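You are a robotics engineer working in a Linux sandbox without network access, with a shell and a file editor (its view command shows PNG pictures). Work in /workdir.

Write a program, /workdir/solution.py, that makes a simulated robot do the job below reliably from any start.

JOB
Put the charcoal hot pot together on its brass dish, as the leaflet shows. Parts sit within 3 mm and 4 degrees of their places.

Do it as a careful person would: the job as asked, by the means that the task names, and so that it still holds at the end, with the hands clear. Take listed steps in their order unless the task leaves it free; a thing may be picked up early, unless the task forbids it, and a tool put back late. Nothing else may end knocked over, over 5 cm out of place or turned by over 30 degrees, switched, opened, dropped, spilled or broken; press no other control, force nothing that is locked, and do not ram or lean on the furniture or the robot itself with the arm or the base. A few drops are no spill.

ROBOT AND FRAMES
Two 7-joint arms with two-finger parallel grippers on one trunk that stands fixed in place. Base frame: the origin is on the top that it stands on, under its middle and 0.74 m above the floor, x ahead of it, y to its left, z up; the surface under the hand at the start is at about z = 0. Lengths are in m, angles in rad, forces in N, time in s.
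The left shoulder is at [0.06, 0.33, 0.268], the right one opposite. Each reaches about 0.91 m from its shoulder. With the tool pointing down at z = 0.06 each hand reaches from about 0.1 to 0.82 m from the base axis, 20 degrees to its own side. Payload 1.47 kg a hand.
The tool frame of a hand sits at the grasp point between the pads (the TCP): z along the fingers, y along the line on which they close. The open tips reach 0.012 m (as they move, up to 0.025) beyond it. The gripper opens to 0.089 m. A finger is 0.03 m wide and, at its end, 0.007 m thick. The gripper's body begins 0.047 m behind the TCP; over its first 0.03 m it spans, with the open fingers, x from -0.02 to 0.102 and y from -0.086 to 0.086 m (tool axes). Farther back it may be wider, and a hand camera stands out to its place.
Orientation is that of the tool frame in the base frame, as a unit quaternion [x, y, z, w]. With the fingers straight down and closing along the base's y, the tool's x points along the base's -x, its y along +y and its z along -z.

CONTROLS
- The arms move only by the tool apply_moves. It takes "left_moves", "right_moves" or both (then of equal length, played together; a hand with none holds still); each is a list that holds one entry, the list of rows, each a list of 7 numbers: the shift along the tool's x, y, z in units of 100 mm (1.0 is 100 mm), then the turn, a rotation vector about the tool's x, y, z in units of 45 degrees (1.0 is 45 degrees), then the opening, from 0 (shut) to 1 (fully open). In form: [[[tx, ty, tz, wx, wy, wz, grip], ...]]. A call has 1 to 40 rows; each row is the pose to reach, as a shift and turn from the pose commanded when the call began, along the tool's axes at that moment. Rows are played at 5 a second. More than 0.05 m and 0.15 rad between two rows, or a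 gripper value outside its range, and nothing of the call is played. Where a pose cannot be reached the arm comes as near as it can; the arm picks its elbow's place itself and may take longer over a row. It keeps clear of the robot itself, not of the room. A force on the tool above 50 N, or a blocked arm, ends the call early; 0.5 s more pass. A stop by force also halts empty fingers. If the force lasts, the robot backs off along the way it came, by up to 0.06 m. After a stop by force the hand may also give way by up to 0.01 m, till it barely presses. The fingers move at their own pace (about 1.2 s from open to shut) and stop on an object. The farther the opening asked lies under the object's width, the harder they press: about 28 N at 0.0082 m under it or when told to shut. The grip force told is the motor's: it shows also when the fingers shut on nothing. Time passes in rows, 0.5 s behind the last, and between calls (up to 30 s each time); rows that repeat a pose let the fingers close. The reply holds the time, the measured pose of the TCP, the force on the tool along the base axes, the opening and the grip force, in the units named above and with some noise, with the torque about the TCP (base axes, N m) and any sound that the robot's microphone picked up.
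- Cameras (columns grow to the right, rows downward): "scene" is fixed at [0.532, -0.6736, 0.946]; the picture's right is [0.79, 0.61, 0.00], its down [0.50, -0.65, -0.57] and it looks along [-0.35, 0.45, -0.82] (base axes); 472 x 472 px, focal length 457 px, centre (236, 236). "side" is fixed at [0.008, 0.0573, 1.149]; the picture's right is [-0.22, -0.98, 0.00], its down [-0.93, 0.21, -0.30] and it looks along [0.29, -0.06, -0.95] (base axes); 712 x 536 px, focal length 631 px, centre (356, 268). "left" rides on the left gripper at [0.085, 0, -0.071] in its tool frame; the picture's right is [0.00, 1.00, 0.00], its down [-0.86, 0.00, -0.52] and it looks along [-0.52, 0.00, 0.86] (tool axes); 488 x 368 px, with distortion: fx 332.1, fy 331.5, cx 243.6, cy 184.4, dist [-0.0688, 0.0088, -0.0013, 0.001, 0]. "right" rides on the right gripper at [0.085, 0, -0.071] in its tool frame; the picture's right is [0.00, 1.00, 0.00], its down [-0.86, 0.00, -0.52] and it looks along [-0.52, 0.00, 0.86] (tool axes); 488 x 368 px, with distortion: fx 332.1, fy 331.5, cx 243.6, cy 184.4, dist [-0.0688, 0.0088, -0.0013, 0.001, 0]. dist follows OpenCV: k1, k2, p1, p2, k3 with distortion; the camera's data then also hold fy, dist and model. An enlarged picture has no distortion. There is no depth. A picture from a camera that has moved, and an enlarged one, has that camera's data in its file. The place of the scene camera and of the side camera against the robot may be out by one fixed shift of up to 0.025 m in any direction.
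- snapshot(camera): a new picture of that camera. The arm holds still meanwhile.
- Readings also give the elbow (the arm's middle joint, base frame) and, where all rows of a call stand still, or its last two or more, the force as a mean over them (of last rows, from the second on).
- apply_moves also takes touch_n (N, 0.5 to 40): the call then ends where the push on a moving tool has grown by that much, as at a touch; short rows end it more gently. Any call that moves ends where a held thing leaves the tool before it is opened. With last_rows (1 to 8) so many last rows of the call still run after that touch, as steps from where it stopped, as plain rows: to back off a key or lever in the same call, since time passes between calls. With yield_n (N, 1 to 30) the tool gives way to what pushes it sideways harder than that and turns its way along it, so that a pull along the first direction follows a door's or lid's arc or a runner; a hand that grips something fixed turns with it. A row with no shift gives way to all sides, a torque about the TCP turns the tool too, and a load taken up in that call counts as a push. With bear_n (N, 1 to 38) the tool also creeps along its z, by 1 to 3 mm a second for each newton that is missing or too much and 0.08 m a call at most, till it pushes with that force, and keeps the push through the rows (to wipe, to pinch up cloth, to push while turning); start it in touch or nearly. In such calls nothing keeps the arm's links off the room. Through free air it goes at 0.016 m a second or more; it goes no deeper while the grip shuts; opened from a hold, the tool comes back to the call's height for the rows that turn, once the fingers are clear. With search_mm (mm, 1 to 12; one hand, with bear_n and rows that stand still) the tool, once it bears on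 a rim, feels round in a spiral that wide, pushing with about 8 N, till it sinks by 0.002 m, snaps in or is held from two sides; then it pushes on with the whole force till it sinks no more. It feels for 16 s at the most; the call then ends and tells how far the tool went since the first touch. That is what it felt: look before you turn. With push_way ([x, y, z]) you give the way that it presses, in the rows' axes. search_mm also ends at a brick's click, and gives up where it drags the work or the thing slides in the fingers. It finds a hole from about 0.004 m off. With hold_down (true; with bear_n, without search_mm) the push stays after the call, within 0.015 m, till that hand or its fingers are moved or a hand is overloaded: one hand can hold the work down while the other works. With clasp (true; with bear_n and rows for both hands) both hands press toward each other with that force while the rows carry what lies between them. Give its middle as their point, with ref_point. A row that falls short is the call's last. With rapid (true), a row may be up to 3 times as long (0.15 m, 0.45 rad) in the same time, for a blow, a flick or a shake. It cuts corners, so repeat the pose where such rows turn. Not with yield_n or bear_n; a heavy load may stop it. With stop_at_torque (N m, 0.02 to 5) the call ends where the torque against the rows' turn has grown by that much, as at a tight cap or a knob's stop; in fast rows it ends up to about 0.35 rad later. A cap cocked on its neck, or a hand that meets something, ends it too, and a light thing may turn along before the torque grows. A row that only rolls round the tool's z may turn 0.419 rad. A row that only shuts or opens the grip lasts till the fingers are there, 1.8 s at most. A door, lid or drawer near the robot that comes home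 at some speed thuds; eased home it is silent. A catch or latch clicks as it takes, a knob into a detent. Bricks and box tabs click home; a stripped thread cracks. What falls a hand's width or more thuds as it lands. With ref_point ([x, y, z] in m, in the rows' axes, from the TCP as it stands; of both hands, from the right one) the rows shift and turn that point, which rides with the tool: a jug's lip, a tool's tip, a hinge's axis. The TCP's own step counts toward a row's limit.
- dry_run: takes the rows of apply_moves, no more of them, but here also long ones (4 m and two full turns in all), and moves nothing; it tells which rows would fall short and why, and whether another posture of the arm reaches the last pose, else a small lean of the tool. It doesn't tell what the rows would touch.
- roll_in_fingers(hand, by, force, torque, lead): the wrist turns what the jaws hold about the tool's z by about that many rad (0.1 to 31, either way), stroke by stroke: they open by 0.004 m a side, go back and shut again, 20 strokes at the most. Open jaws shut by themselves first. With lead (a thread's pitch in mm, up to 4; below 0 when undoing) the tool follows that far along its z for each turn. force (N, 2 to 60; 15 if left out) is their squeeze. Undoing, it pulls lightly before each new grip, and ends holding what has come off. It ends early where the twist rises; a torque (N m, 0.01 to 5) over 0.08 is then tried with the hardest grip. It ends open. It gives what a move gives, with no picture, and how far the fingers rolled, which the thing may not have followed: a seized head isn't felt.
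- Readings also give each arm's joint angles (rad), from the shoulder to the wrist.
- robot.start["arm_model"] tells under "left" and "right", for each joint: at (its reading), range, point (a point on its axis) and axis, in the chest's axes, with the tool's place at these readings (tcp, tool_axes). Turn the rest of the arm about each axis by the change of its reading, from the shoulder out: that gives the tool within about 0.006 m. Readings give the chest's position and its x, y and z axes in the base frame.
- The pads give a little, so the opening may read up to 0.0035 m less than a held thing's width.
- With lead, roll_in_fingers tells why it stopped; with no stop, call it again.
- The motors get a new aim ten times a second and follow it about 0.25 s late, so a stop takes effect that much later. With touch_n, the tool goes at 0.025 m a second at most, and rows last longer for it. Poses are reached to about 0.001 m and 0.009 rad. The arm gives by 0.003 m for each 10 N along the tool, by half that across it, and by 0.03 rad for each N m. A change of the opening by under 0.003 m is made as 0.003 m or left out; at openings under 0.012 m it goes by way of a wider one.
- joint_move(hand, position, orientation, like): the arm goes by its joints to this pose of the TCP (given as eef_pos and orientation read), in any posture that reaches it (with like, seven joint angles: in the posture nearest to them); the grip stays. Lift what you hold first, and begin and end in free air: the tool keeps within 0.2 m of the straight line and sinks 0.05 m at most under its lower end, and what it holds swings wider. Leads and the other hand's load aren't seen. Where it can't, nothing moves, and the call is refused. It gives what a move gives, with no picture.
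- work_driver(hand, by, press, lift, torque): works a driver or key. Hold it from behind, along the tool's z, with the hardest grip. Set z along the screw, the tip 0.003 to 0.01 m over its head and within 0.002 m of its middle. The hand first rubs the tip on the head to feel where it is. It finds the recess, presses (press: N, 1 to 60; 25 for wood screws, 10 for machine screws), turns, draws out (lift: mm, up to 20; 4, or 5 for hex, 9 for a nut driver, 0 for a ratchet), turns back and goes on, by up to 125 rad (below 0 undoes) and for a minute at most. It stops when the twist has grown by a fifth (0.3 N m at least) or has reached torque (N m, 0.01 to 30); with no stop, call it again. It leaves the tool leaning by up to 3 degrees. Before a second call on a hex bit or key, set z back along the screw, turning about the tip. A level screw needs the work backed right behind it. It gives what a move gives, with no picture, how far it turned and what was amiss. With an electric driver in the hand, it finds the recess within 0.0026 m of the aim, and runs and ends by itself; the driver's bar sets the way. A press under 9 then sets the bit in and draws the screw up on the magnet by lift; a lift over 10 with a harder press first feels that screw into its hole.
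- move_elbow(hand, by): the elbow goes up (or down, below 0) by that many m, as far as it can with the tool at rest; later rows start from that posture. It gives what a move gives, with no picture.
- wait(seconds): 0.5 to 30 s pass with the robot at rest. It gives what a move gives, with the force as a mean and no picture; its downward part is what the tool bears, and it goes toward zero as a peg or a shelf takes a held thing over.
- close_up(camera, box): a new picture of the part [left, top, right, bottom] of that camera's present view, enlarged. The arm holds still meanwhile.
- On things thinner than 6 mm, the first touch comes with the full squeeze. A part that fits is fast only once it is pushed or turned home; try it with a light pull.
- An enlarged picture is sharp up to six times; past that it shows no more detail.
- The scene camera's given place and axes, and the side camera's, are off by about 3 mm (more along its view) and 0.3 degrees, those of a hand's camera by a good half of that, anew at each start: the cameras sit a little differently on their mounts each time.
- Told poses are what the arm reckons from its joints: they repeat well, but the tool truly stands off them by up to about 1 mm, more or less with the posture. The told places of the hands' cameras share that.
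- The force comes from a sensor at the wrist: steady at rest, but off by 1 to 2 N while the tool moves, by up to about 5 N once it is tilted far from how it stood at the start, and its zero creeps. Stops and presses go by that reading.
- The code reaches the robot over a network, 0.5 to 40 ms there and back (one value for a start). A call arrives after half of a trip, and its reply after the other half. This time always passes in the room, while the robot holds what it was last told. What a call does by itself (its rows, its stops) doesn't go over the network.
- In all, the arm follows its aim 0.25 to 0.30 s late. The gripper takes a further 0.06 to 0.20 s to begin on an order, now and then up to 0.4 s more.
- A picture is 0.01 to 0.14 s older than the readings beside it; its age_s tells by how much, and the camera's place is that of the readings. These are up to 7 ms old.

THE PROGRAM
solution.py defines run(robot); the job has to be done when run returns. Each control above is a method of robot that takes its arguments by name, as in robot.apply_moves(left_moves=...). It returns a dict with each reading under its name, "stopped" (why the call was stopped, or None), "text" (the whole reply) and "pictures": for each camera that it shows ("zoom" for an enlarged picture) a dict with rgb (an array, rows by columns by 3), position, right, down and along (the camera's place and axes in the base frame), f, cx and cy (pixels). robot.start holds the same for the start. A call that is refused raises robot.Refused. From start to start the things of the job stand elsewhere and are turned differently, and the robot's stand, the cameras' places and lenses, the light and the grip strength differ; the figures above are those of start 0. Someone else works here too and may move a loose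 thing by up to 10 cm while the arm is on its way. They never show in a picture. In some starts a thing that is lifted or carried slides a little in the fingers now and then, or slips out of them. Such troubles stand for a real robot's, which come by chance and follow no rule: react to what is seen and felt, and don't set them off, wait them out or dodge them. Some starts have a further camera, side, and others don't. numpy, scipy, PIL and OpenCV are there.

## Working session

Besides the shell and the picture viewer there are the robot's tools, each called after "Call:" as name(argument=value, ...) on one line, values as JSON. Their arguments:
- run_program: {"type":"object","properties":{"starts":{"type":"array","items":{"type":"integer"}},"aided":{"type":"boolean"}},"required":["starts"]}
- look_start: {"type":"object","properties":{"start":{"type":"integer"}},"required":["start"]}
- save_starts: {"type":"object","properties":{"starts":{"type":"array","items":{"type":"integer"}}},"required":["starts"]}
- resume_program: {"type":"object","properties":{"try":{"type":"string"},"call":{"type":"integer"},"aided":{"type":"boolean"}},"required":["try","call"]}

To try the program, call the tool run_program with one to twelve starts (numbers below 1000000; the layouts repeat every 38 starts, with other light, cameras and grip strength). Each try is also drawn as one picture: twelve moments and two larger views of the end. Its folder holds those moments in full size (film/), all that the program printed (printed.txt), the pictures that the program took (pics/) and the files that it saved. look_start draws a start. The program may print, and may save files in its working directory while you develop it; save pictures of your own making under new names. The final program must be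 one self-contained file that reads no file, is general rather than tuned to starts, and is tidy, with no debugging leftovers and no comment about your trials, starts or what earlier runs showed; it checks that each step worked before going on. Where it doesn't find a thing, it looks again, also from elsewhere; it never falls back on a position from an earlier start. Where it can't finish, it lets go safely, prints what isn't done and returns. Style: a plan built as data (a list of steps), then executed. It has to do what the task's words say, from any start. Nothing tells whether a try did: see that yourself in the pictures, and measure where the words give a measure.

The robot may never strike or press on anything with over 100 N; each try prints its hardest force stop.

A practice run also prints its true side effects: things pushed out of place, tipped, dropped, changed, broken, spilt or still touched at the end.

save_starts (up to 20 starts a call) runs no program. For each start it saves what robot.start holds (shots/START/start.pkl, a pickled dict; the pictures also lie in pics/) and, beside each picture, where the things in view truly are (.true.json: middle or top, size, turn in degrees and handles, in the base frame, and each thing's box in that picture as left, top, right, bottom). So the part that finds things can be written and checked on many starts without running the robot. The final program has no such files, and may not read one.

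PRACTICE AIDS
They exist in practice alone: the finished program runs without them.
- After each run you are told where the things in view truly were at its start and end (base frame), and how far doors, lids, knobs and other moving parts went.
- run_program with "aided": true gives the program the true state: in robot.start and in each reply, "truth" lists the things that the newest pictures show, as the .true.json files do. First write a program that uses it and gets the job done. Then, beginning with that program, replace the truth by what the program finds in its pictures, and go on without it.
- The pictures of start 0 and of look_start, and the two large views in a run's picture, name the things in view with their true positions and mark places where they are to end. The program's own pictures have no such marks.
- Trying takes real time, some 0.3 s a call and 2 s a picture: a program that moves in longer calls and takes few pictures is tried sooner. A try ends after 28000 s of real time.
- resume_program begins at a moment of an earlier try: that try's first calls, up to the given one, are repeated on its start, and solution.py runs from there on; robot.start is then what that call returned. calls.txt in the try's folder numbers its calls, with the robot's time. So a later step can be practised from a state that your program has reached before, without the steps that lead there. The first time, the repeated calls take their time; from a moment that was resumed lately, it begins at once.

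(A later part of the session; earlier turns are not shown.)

```bash
cd /workdir/dev && sed -n 240,405p s4_job.py
```

```text
        for sight in sights:
            with suppress(OutOfReach):
                self.aim(arm, *sight)
                views.append(arm.look(points))
        return views

    def look_at(self, arm, point, distance, points=None, turn=0.0):
        """Two pictures of a place, taken side by side."""
        out = point - arm.shoulder
        slant = np.interp(length(out[:2]), (0.15, 0.45), (0.6, 0.2)) + 0.2 * abs(turn)
        azimuth = bearing(out) + arm.side * turn
        sights = [(point, azimuth, slant, distance, aside * distance) for aside in (-0.25, 0.25)]
        return self.pictures(arm, sights, points)

    def look_round(self, arm, body):
        """Pictures of a body from three sides."""
        middle = middle_of(body)
        ahead = bearing(middle - arm.shoulder)
        sights = [(middle, ahead + arm.side * turn, 0.6, 0.3) for turn in (-1.9, 0, 1.9)]
        return self.pictures(arm, sights, cloud_of(body))

    def look_closely(self, body, turn=0.0):
        middle = middle_of(body)
        return self.look_at(self.arm_for(middle), middle, 0.25 + 0.7 * body.shape.height,
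                            middle + 1.2 * (cloud_of(body) - middle), turn)

    def inspect(self, guesses, others):
        """Look closely at a place, in doubt from two sides; gives the guess that is borne out, if any."""
        views = self.look_closely(guesses[0])
        fits = ranked(best_fit(guess, views, others) for guess in guesses)
        fits.append(best_fit(turned_over(fits[0][1]), views, others))
        _, body = ranked((score + 0.03 * body.pose[2, 2], body) for score, body in fits)[0]
        score, body = best_of([body, best_turn(body, views, others)], views, others)
        if CONVINCING <= score < CERTAIN:
            further = showing(body, self.look_closely(body, next(self.search_turns)), others)
            if further:
                score = (score + best_fit(body, further, others)[0]) / 2
        return body if score >= CONVINCING and showing(body, views, others) else None

    def confirm(self, found, others):
        """Inspect the likeliest places of a search until one is borne out."""
        guesses = [body for _, body in ranked((score - 0.15 * (tilt_of(body.pose) > 0.5), body)
                                              for score, body in found if score > 0.25)]
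        for _ in range(4):
            here = [length(middle_of(body) - middle_of(guesses[0])) < 0.03 for body in guesses]
            body = self.inspect(list(itertools.compress(guesses, here))[:5], others) if guesses else None
            if body:
                return body
            guesses = [body for body, near in zip(guesses, here) if not near]
        return None

    def sweeps(self, point):
        """Ever wider searches: twice about a point, over the table's middle, its back and its front."""
        if point is not None:
            arm, point = self.arm_for(point), point * (1, 1, 0.5)
            for turn in (0, next(self.search_turns)):
                yield Sweep(self.look_at(arm, point, 0.38, turn=turn), point[:2] - 0.18, point[:2] + 0.18)
        yield self.scan()
        yield self.scan(0.85, 0.4, 0.8, 0.75)
        yield self.scan(0.0, -0.1, 0.45, 0.75)

    def locate(self, shape):
        """The pose of a loose part: where it was last seen, or else wherever it has got to."""
        last, others = self.loose.get(shape), self.bodies(but=shape)
        body = last and self.inspect([last], others)
        for sweep in () if body else self.sweeps(last and middle_of(last)):
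            on_things = sweep.search(shape, others, np.arange(5 * MM, SEATS[shape] + 0.04, 0.02))
            for other in others:
                sweep.erase(other)
            body = self.confirm(on_things + sweep.search(shape, others), others)
            if body:
                break
        if not body:
            raise Trouble(f"the {shape.name} is nowhere to be seen")
        if shape is BRIQUETTE and body.pose[2, 2] < 0:
            body = turned_over(body)
        self.loose[shape] = body
        return body

    def find_site(self):
        """Search for the dish, with whatever stands on it."""
        whole = assembly(tuple(self.built) or (DISH,))
        others = [*self.loose.values(), *self.fixtures.values()]
        for sweep in self.sweeps(apply(self.site, whole.middle) if self.built else None):
            body = self.confirm(sweep.find(whole, [], UPRIGHT, (0.0,)), others)
            if body:
                turn = wrap(yaw_of(body.pose) - yaw_of(self.site), np.pi) if whole.fold else 0.0
                self.site = frame(body.pose[:3, 3] * (1, 1, 0), (yaw_of(self.site) + turn) * UP)
                self.window += turn
                self.built = self.built or [DISH]
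                if STAND in self.built and not whole.fold:
                    self.find_window()
                return
        raise Trouble("the brass dish is nowhere to be seen")

    def find_window(self):
        """Turn the site as the fire stand is turned: the leaflet lines the other parts up with it."""
        stand = self.seated(STAND)
        views = self.look_round(self.arm_for(middle_of(stand)), stand) + self.side_views()
        self.window = window_bearing(stand, views) + np.pi / 2
        self.site = frame(self.site[:3, 3], self.window * UP)

    def calibrate(self):
        """Find how far each camera sits off its told place: all its views must show one dish."""
        for arm in self.arms:
            views = self.look_round(arm, self.seated(DISH))
            matrix, places = 0.1 * np.eye(3, 5), np.zeros(3)
            for view in views:
                score, dish = best_fit(self.seated(DISH), [view])
                if score >= CONVINCING:
                    matrix = np.vstack([matrix, np.c_[-view.camera[:3, :3], np.eye(3, 2)]])
                    places = np.r_[places, middle_of(dish) - DISH.middle]
            solution = np.linalg.lstsq(matrix, places, rcond=None)[0]
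            if len(places) < 9 or np.abs(matrix @ solution - places).max() > 3 * MM:
                self.find_site()
                raise Trouble("the views of the dish do not agree")
            arm.camera_error += solution[:3]
            self.site[:2, 3] = solution[3:]

    def survey(self):
        """Note roughly where the leaflet stands and where each loose part lies."""
        sweep = self.scan()
        behind_dish = self.site[:3, 3] + np.mgrid[0.08:0.34:0.02, -0.2:0.21:0.02, 0:1].reshape(3, -1).T
        score, leaflet = find_leaflet(sweep.views, behind_dish)
        if score >= CONVINCING:
            self.fixtures[LEAFLET], self.wall = leaflet, cloud_of(leaflet)[:, 0].max() + 0.01
        for body in self.bodies():
            sweep.erase(body)
        for shape in EASIEST_FIRST:
            found = [] if shape in self.loose else sweep.find(shape, self.bodies(), UPRIGHT)
            if found and found[0][0] > 0.5:
                self.loose[shape] = found[0][1]
                sweep.erase(self.loose[shape])
        for shape in [shape for shape in EASIEST_FIRST if shape not in self.loose]:
            others = self.bodies()
            self.loose[shape] = self.confirm(sweep.search(shape, others), others) or self.locate(shape)

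    def sight(self, view, body=None):
        """The site as a view shows it, going by a wide part other than the body; None if it is not there."""
        for shape in (LID, POT, DISH):
            if shape in self.built and not (body and SEATS[body.shape] <= SEATS[shape]):
                blockers = self.bodies(but=shape) + ([body] if body else [])
                score, seen = best_fit(self.seated(shape), [view], blockers, LEVEL)
                if score >= CONVINCING:
                    yaw = yaw_of(seen.pose) if shape.fold else self.window
                    return frame(seen.pose[:3, 3] * (1, 1, 0) - self.offsets[shape], yaw * UP)
        return None

    def close_look(self, arm, *bodies):
        """A picture of the hot pot and of the bodies over it."""
        return arm.look(np.vstack([cloud_of(body) for body in [*self.stack(), *bodies]]))

    def side_views(self, *bodies):
        """Pictures of the hot pot from the left and from the right."""
        for arm in self.arms:
            self.stand_by(arm)
        return [self.close_look(arm, *bodies) for arm in self.arms]

    def check_site(self):
        """Make sure that the dish is where it was."""
        for arm in self.arms:
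            self.stand_by(arm)
            site = self.sight(self.close_look(arm))
            if site is not None:
                self.site = site
                return
```

```bash
cd /workdir/dev && cat s2_vision.py
```

```text
# ---------------------------------------------------------------- fitting shapes to pictures

def camera_pose(picture):
    pose = np.eye(4)
    pose[:3] = np.c_[picture["right"], picture["down"], picture["along"], picture["position"]]
    return frame(pose[:3, 3], turn_of(pose))


def ramp(value, zero, one):
    return np.clip((value - zero) / (one - zero), 0, 1)


def sample(image, pixels):
    return cv2.remap(image, pixels.astype(np.float32), None, cv2.INTER_LINEAR,
                     borderMode=cv2.BORDER_REPLICATE)


def colour_maps(rgb):
    """How well each pixel suits brass, copper, dark and steel, each from 0 to 1."""
    red, green, blue = cv2.split(cv2.GaussianBlur(rgb.astype(np.float32), (0, 0), 1) + 6)
    redness, yellowness = np.log(red / green), np.log(green / blue)
    brass = ramp(yellowness, 0.28, 0.5) * ramp(yellowness - redness, 0.05, 0.22)
    copper = ramp(redness, 0.3, 0.45) * ramp(yellowness - redness, 0.25, 0.1)
    dark = ramp(red, 150, 110) * ramp(redness + yellowness, 0.65, 0.4)
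    steel = ramp(green, 45, 85) * ramp(redness + yellowness, 0.75, 0.45)
    return cv2.merge([brass, copper, dark, steel])


class View:
    """An undistorted picture, with the poses of its camera and of the hand that bears it."""

    def __init__(self, picture, camera, tool, opening):
        self.rgb, self.focal = picture["rgb"], picture["f"]
        self.centre = np.array([picture["cx"], picture["cy"]]) - 0.5
        self.size = np.array(self.rgb.shape[1::-1])
        self.camera, self.tool = camera, tool
        self.fingers = fingers(tool, opening)
        self.colours = colour_maps(self.rgb)
        self.pyramid = [cv2.GaussianBlur(np.sqrt(self.rgb.astype(np.float32) + 5), (0, 0), 0.7)]
        for _ in range(3):
            self.pyramid.append(cv2.pyrDown(self.pyramid[-1]))

    @property
    def eye(self):
        return self.camera[:3, 3]

    def project(self, points):
        local = (points - self.eye) @ self.camera[:3, :3]
        return local[..., :2] / np.maximum(local[..., 2:], 0.01) * self.focal + self.centre

    def sees(self, points, blockers=()):
        pixels = self.project(points)
        seen = ((pixels > 3) & (pixels < self.size - 4)).all(1)
        for shape, pose in [*self.fingers, *blockers]:
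            into = inverse(pose)
            seen[seen] = ~shape.hides(apply(into, points[seen]), apply(into, self.eye))
        return seen

    def edges_of(self, body, blockers):
        """The body's edge samples that show in this view, in its own frame."""
        edges = body.shape.edges_from(apply(inverse(body.pose), self.eye))
        return edges[self.sees(apply(body.pose, edges[:, :3]), blockers)]

    def match(self, edges, spread):
        """Seek picture edges across the samples: gives normals, offsets (pixels) and weights."""
        level = int(np.clip(np.log2(spread / 2), 0, 3))
        pixels = self.project(edges[:, :3])
        along = unit(self.project(edges[:, :3] + 1e-5 * edges[:, 3:]) - pixels)
        normals = along[:, ::-1] * (1, -1)
        reach = int(2.5 * spread / 2 ** level + 2)
        steps = np.arange(-reach, reach + 0.1, 0.5)
        strip = pixels[:, None] / 2 ** level + steps[:, None] * normals[:, None]
        shades = sum(sample(self.pyramid[level], strip + k * along[:, None]) for k in (-1.5, 0, 1.5)) / 3
        slope = length(shades[:, 2:] - shades[:, :-2])
        before, here, after = slope[:, :-2], slope[:, 1:-1], slope[:, 2:]
        peak = (here > before) & (here >= after)
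        between = peak * 0.25 * (before - after) / np.minimum(before - 2 * here + after, -1e-6)
        offsets = (steps[2:-2] + between) * 2 ** level
        votes = peak * here ** 2 / (here ** 2 + 0.25 ** 2) * np.exp(-0.5 * (offsets / spread) ** 2)
        return normals, (votes * offsets).sum(1) / (votes.sum(1) + 1e-9), votes.max(1)

    def pull(self, edges, middle, width):
        """Normal equations for the shift and turn (about `middle`) that the edges ask for."""
        normals, offsets, weights = self.match(edges, width)
        points = edges[:, :3]
        flow = (self.project(points + 1e-5 * np.eye(3)[:, None]) - self.project(points)) / 1e-5
        by_shift = (flow * normals).sum(2).T
        jacobian = np.c_[by_shift, np.cross(points - middle, by_shift)]
        weighted = jacobian.T * weights / (weights + 0.3)
        return weighted @ jacobian, weighted @ offsets

    def scale(self, point):
        """Pixels to the metre at that point."""
        return self.focal / length(point - self.eye)

    def colour_match(self, body, blockers):
        """How well the picture suits the body's colour at each skin sample that shows."""
        skin, colours = body.shape.skin_from(apply(inverse(body.pose), self.eye))
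        points = apply(body.pose, skin)
        seen = self.sees(points, blockers)
        column, row = np.round(self.project(points[seen])).astype(int).T
        return self.colours[row, column, colours[seen]]


# How far a fit may take a pose from its guess: x, y, z, tilt about x and y, yaw.
FREE = np.array([0.02, 0.02, 0.01, 0.3, 0.3, 0.3])
LEVEL = np.array([0.02, 0.02, 0.3 * MM, 0.001, 0.001, 0.05])
SNUG = np.array([0.8 * MM, 0.8 * MM, 0.1 * MM, 0.001, 0.001, 0.001])
CONVINCING, CERTAIN = 0.45, 0.6  # the qualities at which a fit is believed, and a search ended


def fit(body, views, blockers=(), spread=4 * MM, slack=FREE, rounds=14):
    """Move the body until its edges lie on those of the pictures, from `spread` away at most."""
    start, gone = body.pose, np.zeros(6)
    for turn in range(rounds):
        if turn % 5 == 0:
            shown = [(view, view.edges_of(body, blockers)) for view in views]
        middle = middle_of(body)
        firmness, pull = np.diag(slack ** -2.0), -gone / slack ** 2
        for view, edges in shown:
            if len(edges) >= 12:
                widest = max(spread * view.scale(middle), 1.0)
                width = widest * (0.8 / widest) ** min(1, turn / (rounds - 3))
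                matrix, vector = view.pull(moved_edges(body.pose, edges), middle, width)
                firmness += matrix / (2.5 * width) ** 2
                pull += vector / (2.5 * width) ** 2
        step = np.linalg.solve(firmness, pull)
        gone += step
        body = nudged(body, step)
    drift = 0.0 if body.shape.fold else yaw_of(inverse(start) @ body.pose)
    return Body(body.shape, body.pose @ spun(-drift))


def doubt(body, view, blockers, slack):
    """The covariance of a pose that was fitted to this view alone."""
    firmness = np.diag(slack ** -2.0)
    edges = view.edges_of(body, blockers)
    if len(edges) >= 12:
        matrix, _ = view.pull(moved_edges(body.pose, edges), middle_of(body), 1.0)
        firmness += matrix / (len(edges) + 50) / (0.1 * MM * view.scale(middle_of(body))) ** 2
    return inverse(firmness)


def quality(body, views, blockers=()):
    """How well edges and colours bear out that the body is there, from 0 to 1."""
    edge_votes, colour_votes = [np.zeros(15)], [np.zeros(1)]
    for view in views:
        edges = view.edges_of(body, blockers)
        if len(edges):
            width = max(0.7, 0.3 * MM * view.scale(middle_of(body)))
            edge_votes.append(view.match(moved_edges(body.pose, edges), width)[2])
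            colour_votes.append(view.colour_match(body, blockers))
    return np.concatenate(edge_votes).mean() * ramp(np.concatenate(colour_votes).mean(), -0.1, 0.35)


def showing(body, views, blockers):
    """The views that show a fair share of the body."""
    return [view for view in views if view.sees(cloud_of(body)[::10], blockers).mean() > 0.3]


def ranked(rated):
    return sorted(rated, key=lambda entry: -entry[0])


def best_of(bodies, views, blockers):
    """The quality and the body that suits the views best."""
    return ranked((quality(body, views, blockers), body) for body in bodies)[0]


def best_turn(body, views, blockers=(), slack=FREE):
    """The body, turned about its axis so that its window, handles, knobs or fins match."""
    shape, pose = body
    if not shape.fold:
        return body
    turns = np.arange(0, 2 * np.pi / shape.fold, 4 * DEG)
    lines = shape.lines_from(10 * UP)
    telling = lines[np.abs(np.cross(unit(lines[:, :3] * (1, 1, 0)), lines[:, 3:])[:, 2]) < 0.999999]
    edges = np.vstack([moved_edges(spun(turn), telling[::len(telling) // 150 + 1]) for turn in turns])
    scores = np.zeros(len(edges))
    for view in views:
        seen = view.sees(apply(pose, edges[:, :3]), [body, *blockers])
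        if seen.any():
            width = max(1.0, 1.2 * MM * view.scale(middle_of(body)))
            scores[seen] += view.match(moved_edges(pose, edges[seen]), width)[2] - 0.2
    scores = scores.reshape(len(turns), -1).sum(1)
    peaks = np.flatnonzero((scores >= np.roll(scores, 1)) & (scores >= np.roll(scores, -1)))
    rivals = [fit(Body(shape, pose @ spun(turns[k])), views, blockers, 2 * MM, slack, rounds=7)
              for k in sorted(peaks, key=lambda k: -scores[k])[:3]]
    return best_of(rivals, views, blockers)[1]


def best_fit(body, views, blockers=(), slack=FREE):
    """Fit from several guesses about the given one; gives the quality and body of the best."""
    strides = np.diag([5 * MM, 5 * MM, 5 * MM, 0.15, 0.15, 0.045])[:6 if body.shape.fold else 5]
    strides = [stride for stride in strides if (stride < slack).all()]
    for _ in range(2):
        fits = [fit(body, views, blockers, 1.2 * MM, slack, rounds=10)]
        fits += [fit(nudged(body, step), views, blockers, 3 * MM, slack)
                 for step in [np.zeros(6), *strides, *np.negative(strides)]]
        best = best_of(fits, views, blockers)[1]
        score, body = best_of([best, fit(best, views, blockers, MM, slack, rounds=10)], views, blockers)
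        if score >= CERTAIN:
            break
    return score, body


def window_bearing(stand, views):
    """The side on which the window, 45 degrees wide, breaks the fire stand's smooth wall."""
    outward = np.array([heading(angle) for angle in around(720)])
    wall = STAND.radius * outward + np.arange(8, 40)[:, None, None] * MM * UP
    jambs, clutter, shown = np.zeros((3, 720))
    for view in views:
        points = wall + fit(stand, [view], (), 1.5 * MM, LEVEL).pose[:3, 3]
        facing = ramp((unit(view.eye - points[0]) * outward).sum(1), 0.1, 0.4)
        shades = sample(view.pyramid[0], view.project(points))
        jambs += facing * length(np.roll(shades, 1, 1) - np.roll(shades, -1, 1)).mean(0)
        clutter += facing * length(shades[3:] - shades[:-3]).mean(0)
        shown += facing
    jambs, clutter = jambs / (shown + 0.3), clutter / (shown + 0.3)
    score = (np.roll(jambs, 45) + np.roll(jambs, -45)) * sum(np.roll(clutter, k) for k in range(-45, 46)) ** 2
    return around(720)[score.argmax()]


def find_leaflet(views, places):
    """The leaflet, facing the robot from about one of the places; gives its quality and body."""
    face, rated = LEAFLET.edges_from(np.array([-1, 0, 0.3]))[::4], []
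    for pose in map(frame, places):
        edges = moved_edges(pose, face)
        shown = [(view, edges[view.sees(edges[:, :3])]) for view in views]
        weights = [view.match(seen, 7)[2] for view, seen in shown if len(seen)]
        rated.append((np.concatenate([np.zeros(15), *weights]).mean(), Body(LEAFLET, pose)))
    fits = [fit(body, views, (), 10 * MM, LEVEL) for _, body in ranked(rated)[:8]]
    return best_fit(best_of(fits, views, ())[1], views, (), LEVEL)


@lru_cache(maxsize=None)
def template(shape, tilt, direction, turn):
    """A shape's edges and colours as seen from above when it rests in that attitude."""
    pose = frame(turn=tilt * heading(direction)) @ spun(turn) @ frame(-shape.middle)
    pose[2, 3] -= apply(pose, shape.cloud)[:, 2].min()
    eye = apply(inverse(pose), 0.45 * UP)
    edges = moved_edges(pose, shape.edges_from(eye))
    edges = edges[np.abs(edges[:, 5]) < 0.8]
    skin, colours = shape.skin_from(eye)
    return pose, edges[::len(edges) // 160 + 1], apply(pose, skin), colours


UPRIGHT, TOPPLED = (0,), (22, 45, 68, 90, 115, 150, 180)  # tilts in degrees


def attitudes(shape, tilts):
    for tilt in tilts:
        directions = around(max(1, round(16 * np.sin(tilt * DEG))))
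        turns = around(3) / 6 if shape is BRIQUETTE else [0.0]
        yield from itertools.product([tilt * DEG], directions, turns)


class Sweep:
    """Edges and colours of several views, laid over each other on level planes above the table."""
    CELL, LAYER, MARGIN = 3 * MM, 8 * MM, 40

    def __init__(self, views, low, high):
        self.views = views
        self.origin = np.array(low) - self.MARGIN * self.CELL
        self.cells = ((np.array(high) - low) / self.CELL).astype(int)
        self.size = self.cells + 2 * self.MARGIN
        self.plans = [self.from_above(view) for view in views]
        self.layers = {}

    def from_above(self, view):
        """The view laid on the table: edge direction (2), colours (4) and where it shows (1)."""
        x, y = np.meshgrid(*[(np.arange(3 * count) - 1) * self.CELL / 3 for count in self.size])
        pixels = view.project(np.stack([x + self.origin[0], y + self.origin[1], 0 * x], -1))
        free = np.zeros(view.size[::-1], np.float32)
        free[4:-4, 4:-4] = 1
        for finger in view.fingers:
            for solid in finger.shape.solids:
                outline = view.project(apply(finger.pose, solid.edges[:, :3])).astype(np.int32)
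                cv2.fillConvexPoly(free, cv2.convexHull(outline), 0)
        free = sample(cv2.erode(free, np.ones((11, 11))), pixels)
        shades = sample(view.pyramid[0], pixels)
        dx, dy = (cv2.Sobel(shades, -1, *order, scale=1 / 8) for order in ((1, 0), (0, 1)))
        xx, yy, xy = (dx * dx).sum(2), (dy * dy).sum(2), (dx * dy).sum(2)
        direction = np.dstack([xx - yy, 2 * xy]) / (xx + yy + 0.25 ** 2)[..., None]
        plan = np.dstack([cv2.GaussianBlur(direction, (0, 0), 1.2), sample(view.colours, pixels),
                          np.ones_like(free)]) * free[..., None]
        return cv2.resize(plan, tuple(self.size), interpolation=cv2.INTER_AREA)

    def erase(self, body):
        """Take a body that has been found out of the views."""
        points = cloud_of(body)
        for view, plan in zip(self.views, self.plans):
            stretch = view.eye[2] / np.maximum(view.eye[2] - points[:, 2:], 0.02)
            shadow = view.eye + (points - view.eye) * stretch
            cells = np.round((shadow[:, :2] - self.origin) / self.CELL).astype(np.int32)
            mask = cv2.fillConvexPoly(np.zeros(plan.shape[:2], np.uint8), cv2.convexHull(cells), 1)
            plan[mask > 0] = 0
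        self.layers = {}

    def layer(self, index):
        if index not in self.layers:
            total = np.zeros((*self.size[::-1], 7), np.float32)
            for view, plan in zip(self.views, self.plans):
                share = index * self.LAYER / view.eye[2]
                warp = np.c_[np.eye(2) * (1 - share), share * (view.eye[:2] - self.origin) / self.CELL]
                total += cv2.warpAffine(plan, warp, tuple(self.size))
            self.layers[index] = np.moveaxis(total[..., :6] / (total[..., 6:] + 0.15), 2, 0).copy()
        return self.layers[index]

    def under(self, point):
        """What the views show at this offset from every place of the searched area."""
        column, row = np.round(point[:2] / self.CELL).astype(int) + self.MARGIN
        layer = self.layer(round(point[2] / self.LAYER))
        return layer[:, row:row + self.cells[1], column:column + self.cells[0]]

    def guesses(self, shape, attitude, floor):
        """The likeliest places of the shape in one attitude, as pairs of score and body."""
        pose, edges, skin, colours = template(shape, *attitude)
        edge_score, colour_score = np.zeros((2, *self.cells[::-1]), np.float32)
        for edge in edges:
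            maps, angle = self.under(edge[:3] + floor * UP), 2 * bearing(edge[3:])
            edge_score -= cv2.addWeighted(maps[0], np.cos(angle), maps[1], np.sin(angle), 0)
        for point, colour in zip(skin, colours):
            colour_score += self.under(point + floor * UP)[2 + colour]
        score = edge_score / len(edges) * ramp(colour_score / len(skin), 0.05, 0.6)
        main = np.bincount(colours).argmax()
        if COLOURS[main] in "bc":
            about = ring(min(shape.bound + 0.012, 0.115), floor)[::4, :3]
            score *= 1 - 0.9 * sum(self.under(point)[2 + main] for point in about) / len(about)
        for _ in range(3):
            _, best, _, cell = cv2.minMaxLoc(score)
            place = self.origin + (np.array(cell) + self.MARGIN) * self.CELL
            yield best, Body(shape, frame((*place, floor)) @ pose)
            cv2.circle(score, cell, 5, -1, -1)

    def find(self, shape, others, tilts, floors=(5 * MM,)):
        """Search for a shape clear of the other bodies; gives qualities and bodies, best first."""
        guesses = [guess for attitude in attitudes(shape, tilts) for floor in floors
                   for guess in self.guesses(shape, attitude, floor)]
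        found, places = [], np.zeros((0, 3))
        for _, body in ranked(guesses):
            if (length(places - middle_of(body)) < 0.035).sum() > len(tilts) or overlaps(body, others):
                continue
            places = np.vstack([places, middle_of(body)])
            views = showing(body, self.views, others)
            body = best_turn(fit(body, views, others, 4 * MM, rounds=10), views, others)
            if not overlaps(body, others):
                found = ranked(found + [(quality(body, views, others), body)])
            if len(places) >= 4 * len(tilts) or found and found[0][0] > CERTAIN:
                break
        return found

    def search(self, shape, others, floors=(5 * MM,)):
        """The likeliest places of a shape, upright or toppled."""
        return self.find(shape, others, UPRIGHT, floors) + self.find(shape, others, TOPPLED, floors)


def overlaps(body, others):
    """Whether a body would stick in the table or in another body."""
    points = cloud_of(body)[::3]
    if points[:, 2].min() < -8 * MM:
        return True
    return any((shape.distance(apply(inverse(pose), points)) < 0).mean() > 0.1 for shape, pose in others
               if length(middle_of(body) - apply(pose, shape.middle)) < body.shape.bound + shape.bound)
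```

```bash
cd /workdir/dev && cat lib.py s9_debug.py mk.sh rs.sh; sed -n 215,298p s1_shapes.py
```

```text
import os
os.environ['OMP_NUM_THREADS']=os.environ['OPENBLAS_NUM_THREADS']='1'
for _f in ('s0_head','s1_shapes','s2_vision','s3_arm','s4_job'):
    if os.path.exists(f'/workdir/dev/{_f}.py'): exec(compile(open(f'/workdir/dev/{_f}.py').read(),f'/workdir/dev/{_f}.py','exec'))
import pickle,glob,time,sys,json
from mont import mont
TN={'brass dish':DISH,'ash pan':PAN,'brass fire stand':STAND,'iron grate':GRATE,'charcoal briquette':BRIQUETTE,'copper hot pot':POT,'broth divider':DIVIDER,'copper ring lid':LID,'chimney pipe':PIPE,'damper cap':CAP}
NT={v:k for k,v in TN.items()}
def mkview(d): return View(d['picture'],d['pose'],d['tool'],d['opening'])
def err(body,t):
    c=min((apply(body.pose@spun(a),body.shape.middle+[0,0.0183*(body.shape is DIVIDER),0]) for a in around(3)),key=lambda c:length(c-t['centre']))
    f=body.shape.fold
    return ((c-t['centre'])*1000).round(1),round(tilt_of(body.pose)/DEG-t['tilt'],1),round(wrap(bearing(body.pose[:3,0])/DEG-t['yaw'],360/f),1) if f else 0
def draw(view,bodies,blockers=()):
    im=view.rgb.copy()
    for b in bodies:
        e=view.edges_of(b,blockers)
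        if len(e)==0: continue
        e=moved_edges(b.pose,e);w=view.match(e,1)[2]
        for (x,y),q in zip(view.project(e[:,:3]),w): im[int(round(y)),int(round(x))]=(0,255,0) if q>.3 else (0,60,255)
    return im
def oldview(d,key='zoom',w=0.089):
    tool=np.eye(4);tool[:3,:3]=d['R'];tool[:3,3]=d['p']
    return View(d[key],camera_pose(d[key]),tool,d.get('w',w))
def tbody(t):
    s=TN[t['name']];pose=frame(t['centre'],(0,0,t['yaw']*DEG))@frame(-s.middle-[0,0.0183*(s is DIVIDER),0])
    return Body(s,pose)
def tr(d,name=None):
    T=d['truth'];name=name or d['name']
    if isinstance(T,dict): return T if T.get('name')==name else T.get(name)
    return next((t for t in T if t['name']==name),None)
SN={s.name:s for s in [*NT,PALM,FINGER,LINK,LEAFLET,MAST]}
def rview(run,n):
    d=pickle.load(open(f'/workdir/runs/{run}/v{n:03d}.pkl','rb'))
    return View(dict(rgb=cv2.imdecode(d['png'],1),f=d['f'],cx=d['c'][0],cy=d['c'][1]),d['pose'],d['tool'],d['opening'])
def rfits(run): return pickle.load(open(f'/workdir/runs/{run}/fits.pkl','rb'))
def rfit(run,f):
    return Body(SN[f['name']],f['guess']),Body(SN[f['name']],f['pose']),[rview(run,n) for n in f['views']],[Body(SN[n],p) for n,p in f['blockers']]
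def draw(view,bodies,blockers=()):
    im=view.rgb.copy()
    for b in bodies:
        e=view.edges_of(b,blockers)
        if len(e)==0: continue
        e=moved_edges(b.pose,e);w=view.match(e,1)[2]
        for (x,y),q in zip(np.round(view.project(e[:,:3])-.5).astype(int),w): im[y:y+2,x:x+2]=(0,255,0) if q>.3 else (0,60,255)
    return im
SN['hot pot']=DISH
def rjob(run,call):
    n=int(run.split('start')[1])
    class R: start=pickle.load(open(f'/workdir/shots/{n%38}/start.pkl','rb'))
    job=Job(R());s=pickle.load(open(f'/workdir/runs/{run}/state{call}.pkl','rb'))
    job.site=s['site'];job.built=[SN[n] for n in s['built']];job.loose={SN[n]:Body(SN[n],p) for n,p in s['loose']}
    job.fixtures[LEAFLET]=job.loose.pop(LEAFLET);job.wall=cloud_of(job.fixtures[LEAFLET])[:,0].max()+.01
    return job


# ---- development hooks (never in the final file)
import time as _t, pickle as _p, traceback as _tb, builtins as _b
_LOG=open('log.txt','w');_S=dict(t=0,n=0,t0=_t.time(),calls=0)
def _log(*a): _b.print(f"{_S['t']:6.1f} c{_S['calls']}",*a,file=_LOG,flush=True)
def print(*a): _log('PRINT',*a);_b.print(*[str(x)[:160] for x in a])
def _ps(p): return f"{(p[:3,3]*1000).round(1)} tilt {tilt_of(p)/DEG:.1f} yaw {yaw_of(p)/DEG:.1f}"
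def _st(s): return f"{(s[:3]*1000).round(1)} {(s[3:]/DEG).round(1)}"
def _wrap(cls,name,after=None,before=None):
    f=getattr(cls,name)
    def g(*a,**k):
        if before: before(*a,**k)
        r=f(*a,**k)
        if after: after(r,*a,**k)
        return r
    setattr(cls,name,g)
def _read(r,arm,reply): _S['t']=reply.get('time',0);_S['last']=reply
_wrap(Arm,'read',_read)
def _look(v,arm,points=None):
    _S['n']+=1;v.n=_S['n'];v.who=arm.name[0]
    _p.dump(dict(png=cv2.imencode('.png',v.rgb)[1],f=v.focal,c=v.centre+.5,pose=v.camera,tool=v.tool,opening=arm.opening),open(f'v{v.n:03d}.pkl','wb'))
_wrap(Arm,'look',_look)
_FITS=[]
_bf=best_fit
def best_fit(body,views,blockers=(),slack=FREE):
    t=_t.process_time();q,b=_bf(body,views,blockers,slack)
    _log(f"   fit#{len(_FITS)}",body.shape.name,[v.who+str(v.n) for v in views],f"q {q:.2f} n {sum(len(v.edges_of(b,blockers)) for v in views)} moved",_st(step_between(body,b)),f"{_t.process_time()-t:.1f}s")
    _FITS.append(dict(name=body.shape.name,guess=body.pose,pose=b.pose,q=q,views=[v.n for v in views],slack=slack,blockers=[(o.shape.name,o.pose) for o in [*blockers,*(views[0].fingers[2:] if views else [])]]))
    return q,b
_wrap(Job,'relate',lambda r,job,body,*a:_log('  relate',body.shape.name,r and _ps(inverse(job.seated(body.shape).pose)@r.pose)))
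_wrap(Job,'locate',lambda r,job,s:_log(' located',s.name,_ps(r.pose),(middle_of(r)*1000).round(1)))
_wrap(Job,'fit_part',lambda r,job,p:_log(' DONE',p.name,'site',_ps(job.site),'window',round(wrap(job.window)/DEG,1),'offset',(job.offsets[p]*1000).round(1)))
_wrap(Job,'free_spot',lambda r,*a:_log(' spot',r.round(3)))
_wrap(Job,'choose_grasp',lambda r,job,arm,body,*a:_log(' grasp',arm.name,*(('pitch',round(tilt_of(r[1]@FLIP)/DEG),arm.polar(body.pose@r[1]).round(2),arm.polar(r[2]@r[1]).round(2),'tilt',round(tilt_of(r[2])/DEG)) if r else ['none'])))
_wrap(Arm,'feel',lambda r,arm,goal,force,step:_log('  feel',r,'left',((goal[:3,3]-arm.pose[:3,3])*1000).round(1),'F',_S['last'][arm.name+'_ft_force'],str(_S['last']['stopped'])[:60]))
_wrap(Arm,'grip',lambda r,arm,o:o<.089 and _log('  grip',arm.name,round(o,4),arm.opening))
_wrap(Arm,'can_follow',lambda r,arm,o:r or _log('  cannot follow'))
_wrap(Sweep,'find',lambda r,sw,shape,*a,**k:_log('  sweep',shape.name,[(round(float(q),2),(middle_of(b)*1000).round().tolist(),round(tilt_of(b.pose)/DEG)) for q,b in r[:3]]))
_wrap(Job,'park',lambda r,job,arm:_log('  park',arm.name,np.round(arm.joints,2)))
_wrap(Arm,'unwind',lambda r,arm,p:_log('  UNWIND',arm.name,arm.is_at(p)))
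_co=carry_out
def carry_out(job,step):
    _log('STEP',step.title)
    if _S.get('state'):
        s=_S.pop('state');N={x.name:x for x in [*SEATS,LEAFLET]};job.site=s['site'];job.built=[N[n] for n in s['built']];job.loose={N[n]:Body(N[n],p) for n,p in s['loose']}
        for a,c in zip(job.arms,s['cam']): a.camera_error=c
        job.offsets.update({N[n]:np.r_[o[:2],0] for n,o in s.get('offsets',{}).items()})
        job.window=s.get('window',yaw_of(job.site))
        if LEAFLET in job.loose: job.fixtures[LEAFLET]=job.loose.pop(LEAFLET);job.wall=cloud_of(job.fixtures[LEAFLET])[:,0].max()+.01
    _p.dump(dict(site=job.site,window=job.window,offsets={p.name:o for p,o in job.offsets.items()},built=[s.name for s in job.built],loose=[(s.name,b.pose) for s,b in {**job.loose,**job.fixtures}.items() if s is not MAST],cam=[a.camera_error for a in job.arms],title=step.title),open(f"state{_S['calls']}.pkl",'wb'))
    r=_co(job,step)
    if 'truth' in _S:
        T=_S['truth'];d=np.array(T['brass dish']['centre'])
        _log(' TRUE',*[f"{n.split()[-1]}{((np.array(t['centre'])-d*(1,1,0))*1000).round().astype(int).tolist()}y{t['yaw']:.0f}t{t['tilt']}" for n,t in T.items() if length((t['centre']-d)[:2])<.03])
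    if step.action.__name__=='calibrate': _log(' calib',[(a.camera_error*1000).round(2) for a in job.arms],_ps(job.site))
    return r
class _R:
    def __init__(s,r): s.r=r
    def __getattr__(s,k):
        f=getattr(s.r,k)
        if k in('start','Refused'): return f
        def g(**a):
            _S['calls']+=1
            r=f(**a)
            if r.get('truth'): _S.setdefault('truth',{}).update({t['name']:t for t in (r['truth']['things'] if isinstance(r['truth'],dict) else r['truth'])})
            if k=='apply_moves' and 'out of reach' in r['text']: _log('   SHORT',[r[n+'_eef_pos']+r[n+'_joint angles'] for n in('left','right') if n+'_moves' in a])
            if k=='dry_run' and 'fall short' in r['text']: _log('   dry',r['text'][:200])
            if k=='apply_moves' and (r['stopped'] and 'touch_n' not in a or r.get('sound')): _log('   STOP',r['stopped'],r.get('sound'))
            return r
        return g
_run=run
def _resume(s):
    _S['state']=s;del PLAN[:[x.title for x in PLAN].index(s['title'])]
def run(robot):
    for n in('left','right'):
        if n not in robot.start['pictures']: robot.start['pictures'][n]=robot.snapshot(camera=n)['pictures'][n]
    try: _run(_R(robot))
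    except Exception: _log(_tb.format_exc());raise
    finally:
        _p.dump(_FITS,open('fits.pkl','wb'));_b.print(f"robot {_S['t']:.0f}s real {_t.time()-_S['t0']:.0f}s cpu {_t.process_time():.0f}s pics {_S['n']}")
cd /workdir/dev; cat s0_head.py s1_shapes.py s2_vision.py s3_arm.py s4_job.py $@ > ../solution.py; python -c "import ast;ast.parse(open('/workdir/solution.py').read())"; wc -l ../solution.py
# rs.sh RUN CALL [extra.py]: build a solution that goes on from a saved state
cd /workdir/dev; python -c "
import sys;print('_resume(_p.loads(',repr(open('/workdir/runs/$1/state$2.pkl','rb').read()),'))')" > x_res.py; sh mk.sh s9_debug.py x_res.py $3
    return enough


def skyline(points, bodies, margin):
    """The height of the bodies under the points, or less than `margin` beside them."""
    def cells(cloud):
        return tuple(np.clip(cloud[..., k] / (5 * MM) + 250, 0, 499).astype(int) for k in (0, 1))

    heights, width = np.zeros((500, 500), np.float32), 2 * round(margin / (5 * MM)) + 1
    for cloud in map(cloud_of, bodies):
        np.maximum.at(heights, cells(cloud), cloud[:, 2])
    return cv2.dilate(heights, cv2.getStructuringElement(cv2.MORPH_ELLIPSE, (width, width)))[cells(points)]


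def knob(x, top):
    profile = [(0, -22), (6.2, -22), (8.9, -7.7), (8.5, -2), (0, 0)]
    return Moved(Lathe(profile, "d", smooth=(1, 2)), frame((x * MM, 0, top * MM)))


ON_EDGE = frame(turn=(np.pi / 2, 0, 0))  # puts a plate's polygon into the x-z plane
ACROSS = spun(np.pi / 2) @ ON_EDGE  # and into the y-z plane
SLOT = loop(np.array([(17, -2, 6), (38, -2, 6), (38, 2, 6), (17, 2, 6)]) * MM)
HANDLE = [(81, 17.4), (99, 15.2), (103.1, 10.5), (103.1, -10.5), (99, -15.2), (81, -17.4), (83, 0)]
FIN = [(44.5, 0), (63, 0), (80, 24), (80, 46), (42, 46), (41.5, 28)]

DISH = Shape("brass dish", [Lathe(
    [(0, 0), (70, 0), (84.2, 18), (81, 19.3), (69.1, 5), (45.6, 5), (45.6, 12), (43.6, 14),
     (37.9, 14), (36.3, 12), (36.3, 5), (0, 5)], "b", smooth=(1,))])
PAN = Shape("ash pan", [Lathe(
    [(0, 0), (34.3, 0), (35.5, 1.2), (35.5, 26), (32.5, 26), (32.5, 4), (0, 4)], "s", smooth=(5,))])
STAND = Shape("fire stand", [Lathe(
    [(46.5, 0), (50.5, 0), (50.5, 62), (46.4, 62), (46.4, 40), (38, 40), (38, 36), (46.5, 36)], "b")])
GRATE = Shape("iron grate", [Lathe(
    [(0, 0), (43.8, 0), (45, 1.2), (45, 6), (6.1, 6), (6.1, 28), (4.5, 30), (0, 30)], "d")],
    marks=[moved_edges(spun(a), SLOT) for a in around(12)], fold=12)
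BRIQUETTE = Shape("charcoal briquette", [Moved(
    Plate([23.5 * heading(a + np.pi / 2)[:2] for a in around(6)], 40, "d"), frame(20 * MM * UP))],
    marks=[ring(7 * MM, 0), ring(7 * MM, 40 * MM)], fold=6)
POT = Shape("copper pot", [Lathe(
    [(41.8, 0), (44.1, 0), (45.7, 1.8), (45.7, 10), (66, 10), (85, 40), (85, 68), (82, 68), (82, 41),
     (64.5, 14), (42.5, 14), (35.2, 66.2), (28, 120), (24.9, 120)], "cccccccsssscdd", smooth=(5, 8))]
    + [Moved(Wire(HANDLE, 2.7, "b"), frame(56 * MM * UP, a * UP)) for a in around(2)], fold=2)
DIVIDER = Shape("broth divider", [Lathe([(39.9, 28), (43.4, 28), (43.4, 46), (39.9, 46)], "s")]
                + [Moved(Plate(FIN, 3, "s"), spun(a) @ ACROSS) for a in around(3)], fold=3)
LID = Shape("ring lid", [Lathe(
    [(76.5, 0), (79.2, 0), (81, 1.5), (81, 6), (87, 6), (87, 9), (77, 10.9), (34.9, 26.8),
     (34.9, 23.4), (76.5, 7.7)], "c"), knob(58, 43), knob(-58, 43)], fold=2)
PIPE = Shape("chimney pipe", [Lathe(
    [(21, 0), (23, 0), (24, 1.2), (24, 12), (28.5, 12), (24.1, 52), (21, 52)], "b")])
CAP = Shape("damper cap", [Lathe(
    [(0, 0), (19, 0), (20.2, 1.2), (20.2, 7), (27, 7), (27, 9), (6.6, 13), (0, 13)], "c"), knob(0, 33)])

LEAFLET = Shape("leaflet", [Moved(Plate([(0, 0), (193, 0), (137, 265)], 420, "s"), ON_EDGE)], fold=1)

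# The gripper. A finger's origin is at the tip of its pad, which faces -y.
FULL_OPENING = 0.089
FINGER = Shape("finger", [Moved(Plate(polygon, width, "d"), ACROSS) for polygon, width in (
    ([(0, 0), (7, 0), (7, -44), (0, -44)], 30),
    ([(7, -9), (13.5, -9), (13.5, -44), (7, -44)], 17),
    ([(3, -44), (17, -44), (21, -52), (10, -66), (0, -66)], 27),
    ([(21, -52), (41, -72), (41, -84), (10, -84), (10, -66)], 18))])
PALM = Shape("palm", [Moved(Plate(polygon, width, "s"), ON_EDGE) for polygon, width in (
    ([(-20, -44), (20, -44), (28, -62), (38, -130), (45, -150), (45, -230), (-45, -230),
      (-45, -150), (-38, -130), (-28, -62)], 100),
    ([(-54, -76), (-30, -76), (-30, -130), (-54, -130)], 34),
    ([(30, -108), (70, -80), (66, -70), (90, -56), (108, -90), (84, -106), (30, -128)], 28))])
LINK = Shape("link of an arm", [Lathe([(0, -60), (52, -60), (52, 150), (0, 150)], "s")])
COLUMN = Shape("column of an arm, with room for its shoulder to turn", [Lathe(
    [(0, -268), (63, -268), (63, -100), (120, -100), (120, 300), (0, 300)], "s")])
MAST = Shape("camera mast", [Moved(Plate(polygon, width, "d"), ON_EDGE) for polygon, width in (
    ([(-60, 0), (55, 0), (60, 140), (-60, 140)], 100),
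    ([(-45, 140), (-5, 140), (-145, 730), (-185, 730)], 40))], fold=1)


def tip_reach(opening):
    """How far the fingertips stand beyond the TCP; the fingers swing on links."""
    return np.sqrt(0.055 ** 2 - (opening / 2 - 0.009) ** 2) - 0.030


def fingers(tool, opening):
    pad = frame((0, opening / 2, tip_reach(opening)))
    return [Body(FINGER, tool @ spun(side) @ pad) for side in (0, np.pi)]
```

```bash
cd /workdir/runs && ls | tail -12; ls 030_start165 | grep -v '^v' ; grep -n "STEP fit the broth" -A70 030_start165/log.txt | cut -c1-220; grep -l "forearm" */log.txt
```

```text
029_start163
029_start165
029_start167
029_start168
030_start165
030_start166
030_start169
030_start171
030_start173
030_start174
030_start175
030_start177
calls.txt
film.png
fits.pkl
log.txt
printed.txt
solution.py
state0.pkl
state100.pkl
state21.pkl
state216.pkl
state235.pkl
state265.pkl
state295.pkl
state328.pkl
state496.pkl
state51.pkl
state530.pkl
state562.pkl
state596.pkl
state65.pkl
229: 662.3 c328 STEP fit the broth divider
230- 669.1 c331    fit#107 copper pot ['l94'] q 0.61 n 614 moved [ 0.3  0.5 -0.4] [ 0. -0.  0.] 0.8s
231- 681.0 c338    fit#108 broth divider ['r95', 'r96'] q 0.74 n 901 moved [-0.4  0.7  0.5] [-0.3 -0.2 -0. ] 1.7s
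232- 681.0 c338    fit#109 broth divider ['r95', 'r96'] q 0.26 n 901 moved [-0.7 -0.3  6. ] [-5.9  2.1 -0.8] 4.2s
233- 681.0 c338  located broth divider [ 184.8 -124.5    8.5] tilt 6.7 yaw 96.8 [ 182.1 -124.9   31.3]
234- 681.0 c339  grasp right pitch 0 [ 0.22  0.78  0.07  1.43  0.01 -0.12] [ 0.6   1.02  0.13  0.06 -0.   -0.  ] tilt 0
235- 690.4 c340   grip right 0.024 0.0239
236- 690.4 c341    STOP stopped in row 15 (right hand): the arm was blocked (forearm on something outside); the commanded pose is now the measured one None
237- 694.7 c341 PRINT fit the broth divider: the right hand was stopped in row 15 (right hand): the arm was blocked (forearm on something outside); the commanded pose is now the measured one
238- 697.5 c342   feel None left [ 0.2 -0.4  0.4] F [-0.5, 0.3, -0.3] None
239- 703.6 c344   park left [-0.03 -0.15 -0.77  1.91  0.12  1.13 -0.84]
240- 712.4 c347   park right [ 0.06 -0.58  0.26  2.32  0.06  1.1   0.28]
241- 718.6 c351    fit#110 copper pot ['l97'] q 0.63 n 613 moved [-0.5 -0.2 -0.1] [ 0.  -0.  -0.1] 0.8s
242- 728.5 c358    fit#111 broth divider ['r98', 'r99'] q 0.68 n 900 moved [-0.1  0.1  0.3] [-0.  -0.   0.1] 2.8s
243- 728.5 c358    fit#112 broth divider ['r98', 'r99'] q 0.26 n 900 moved [-0.5 -0.4  6.2] [-5.5  1.5 -1. ] 4.7s
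244- 728.5 c358  located broth divider [ 184.8 -124.4    8.8] tilt 6.8 yaw 96.9 [ 182.1 -124.7   31.6]
245- 744.6 c363    fit#113 copper pot ['l100'] q 0.63 n 611 moved [-0.1  0.1 -0.2] [ 0.1 -0.2  0.1] 1.7s
246- 744.6 c363    fit#114 brass dish ['l100'] q 0.78 n 197 moved [ 0.2 -0.2 -0.1] [-0. -0. -0.] 0.6s
247- 744.6 c363    fit#115 copper pot ['r101'] q 0.78 n 599 moved [ 0.1 -0.7 -0.1] [-0.2 -0.3 -0.1] 1.4s
248- 744.6 c363    fit#116 brass dish ['r101'] q 0.81 n 193 moved [ 0.3 -0.8 -0.1] [ 0. -0.  0.] 0.4s
249- 744.6 c363   relate copper pot [ 0.3 -0.1 -0.2] tilt 0.2 yaw 0.0
250- 744.6 c364  grasp right pitch 0 [ 0.21  1.29  0.06 -1.17  0.01 -0.12] [ 0.6   1.02  0.13  0.06 -0.   -0.  ] tilt 0
251- 752.0 c365   grip right 0.024 0.0235
252- 752.0 c366    STOP stopped in row 20 (right hand): the arm was blocked (forearm on something outside); the commanded pose is now the measured one None
253- 757.5 c366 PRINT fit the broth divider: the right hand was stopped in row 20 (right hand): the arm was blocked (forearm on something outside); the commanded pose is now the measured one
254- 761.1 c367   feel None left [ 0.2 -0.6  2.9] F [-0.8, 0.3, 0.0] stopped in row 10 (right hand): the arm was blocked (forearm
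255- 767.2 c369   park left [-0.08 -0.14 -0.73  1.91  0.14  1.14 -0.85]
256- 773.3 c371   park right [ 0.37 -0.56  0.01  2.33 -0.11  1.1   0.42]
257- 779.6 c375    fit#117 copper pot ['l102'] q 0.63 n 614 moved [ 0.1  0.4 -0.4] [ 0.  -0.  -0.1] 0.9s
258- 788.3 c381    fit#118 broth divider ['r103', 'r104'] q 0.72 n 900 moved [-0.2 -0.1 -0.3] [-0.   0.1 -0. ] 3.4s
259- 788.3 c381    fit#119 broth divider ['r103', 'r104'] q 0.26 n 900 moved [-0.6 -0.4  6. ] [-6.   1.8 -0.9] 7.0s
260- 788.3 c381  located broth divider [ 184.5 -124.5    8.5] tilt 6.6 yaw 96.9 [ 181.9 -124.8   31.3]
261- 807.5 c386    fit#120 copper pot ['l105'] q 0.63 n 610 moved [-0.2 -0.1 -0.5] [ 0.1 -0.2  0.2] 2.3s
262- 807.5 c386    fit#121 brass dish ['l105'] q 0.77 n 197 moved [-0.   0.1 -0.1] [-0. -0. -0.] 0.7s
263- 807.5 c386    fit#122 copper pot ['r106'] q 0.78 n 598 moved [ 0.1 -0.8 -0.2] [-0.2 -0.2 -0.2] 2.4s
264- 807.5 c386    fit#123 brass dish ['r106'] q 0.81 n 193 moved [ 0.1 -0.9 -0.1] [ 0. -0. -0.] 0.4s
265- 807.5 c386   relate copper pot [ 0.1 -0.1 -0.2] tilt 0.2 yaw 0.0
266- 807.5 c387  grasp right pitch 0 [ 0.22  0.78  0.07  1.43  0.01 -0.12] [ 0.6   1.02  0.13  0.06 -0.   -0.  ] tilt 0
267- 816.3 c388   grip right 0.024 0.0239
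268- 821.0 c390    STOP stopped in row 19 (right hand): the arm was blocked (forearm on something outside); the commanded pose is now the measured one None
269- 826.3 c390 PRINT fit the broth divider: the right hand was stopped in row 19 (right hand): the arm was blocked (forearm on something outside); the commanded pose is now the measured one
270- 829.0 c391   feel None left [-0.1  0.7 -0.1] F [-0.7, 0.3, -0.1] None
271- 835.2 c393   park left [-0.11 -0.14 -0.69  1.91  0.14  1.14 -0.85]
272- 843.9 c396   park right [ 0.04 -0.59  0.27  2.32  0.08  1.1   0.26]
273- 850.1 c400    fit#124 copper pot ['l107'] q 0.62 n 614 moved [ 0.   0.2 -0.5] [ 0. -0.  0.] 0.8s
274- 859.9 c407    fit#125 broth divider ['r108', 'r109'] q 0.72 n 901 moved [ 0.2 -0.1 -0. ] [-0. -0. -0.] 2.5s
275- 859.9 c407    fit#126 broth divider ['r108', 'r109'] q 0.26 n 906 moved [-0.5 -0.3  3. ] [-2.7  1.  -0.4] 7.0s
276- 859.9 c407  located broth divider [ 184.7 -124.7    8.5] tilt 6.7 yaw 96.9 [ 182.  -125.    31.3]
277- 878.0 c412    fit#127 copper pot ['l110'] q 0.63 n 611 moved [-0.1 -0.2 -0.7] [ 0.1 -0.2  0.2] 1.1s
278- 878.0 c412    fit#128 brass dish ['l110'] q 0.77 n 197 moved [ 0.1  0.3 -0.1] [-0. -0.  0.] 0.4s
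279- 878.0 c412    fit#129 copper pot ['r111'] q 0.78 n 597 moved [-0.1 -1.  -0.2] [-0.2 -0.3 -0.3] 1.0s
280- 878.0 c412    fit#130 brass dish ['r111'] q 0.82 n 194 moved [-0.1 -0.9 -0.1] [ 0. -0. -0.] 0.3s
281- 878.0 c412   relate copper pot [-0.   0.1 -0.3] tilt 0.2 yaw 0.1
282- 878.0 c413  grasp right pitch 0 [ 0.21  1.29  0.06 -1.17  0.01 -0.12] [ 0.6   1.02  0.13  0.06 -0.   -0.  ] tilt 0
283- 883.6 c414   grip right 0.024 0.0235
284- 883.6 c415    STOP stopped in row 20 (right hand): the arm was blocked (forearm on something outside); the commanded pose is now the measured one None
285- 889.3 c415 PRINT fit the broth divider: the right hand was stopped in row 20 (right hand): the arm was blocked (forearm on something outside); the commanded pose is now the measured one
286- 891.8 c416   feel None left [-0.8  0.1 -0.3] F [-0.6, 0.3, -0.2] None
287- 898.0 c418   park left [-0.16 -0.13 -0.66  1.91  0.15  1.14 -0.86]
288- 904.1 c420   park right [ 0.41 -0.56 -0.02  2.33 -0.14  1.1   0.44]
289- 910.4 c424    fit#131 copper pot ['l112'] q 0.62 n 614 moved [-0.3  0.3 -0.2] [ 0.  -0.  -0.1] 1.1s
290- 919.4 c430    fit#132 broth divider ['r113', 'r114'] q 0.75 n 901 moved [ 0.  -0.1 -0.4] [-0.   0.1 -0. ] 2.4s
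291- 919.4 c430    fit#133 broth divider ['r113', 'r114'] q 0.25 n 907 moved [-0.4 -0.3  2.9] [-2.6  0.8 -0.4] 3.1s
292- 919.4 c430  located broth divider [ 184.7 -124.8    8.1] tilt 6.6 yaw 96.8 [ 182.1 -125.    30.9]
293- 933.3 c435    fit#134 copper pot ['l115'] q 0.63 n 610 moved [-0.1  0.  -0.3] [ 0.1 -0.2  0.2] 1.6s
294- 933.3 c435    fit#135 brass dish ['l115'] q 0.78 n 197 moved [ 0.   0.2 -0.1] [-0. -0.  0.] 0.5s
295- 933.3 c435    fit#136 copper pot ['r116'] q 0.78 n 597 moved [ 0.1 -0.9 -0.2] [-0.2 -0.2 -0. ] 1.5s
296- 933.3 c435    fit#137 brass dish ['r116'] q 0.81 n 194 moved [ 0.1 -0.9 -0.1] [ 0. -0.  0.] 0.5s
297- 933.3 c435   relate copper pot [-0.1  0.1 -0.2] tilt 0.2 yaw 0.1
298- 933.3 c436  grasp right pitch 0 [ 0.3   1.07  0.06  0.1   0.01 -0.11] [ 0.69  1.11  0.12  1.02  0.   -0.  ] tilt 0
299- 940.8 c437   grip right 0.024 0.0239
030_start165/log.txt
```

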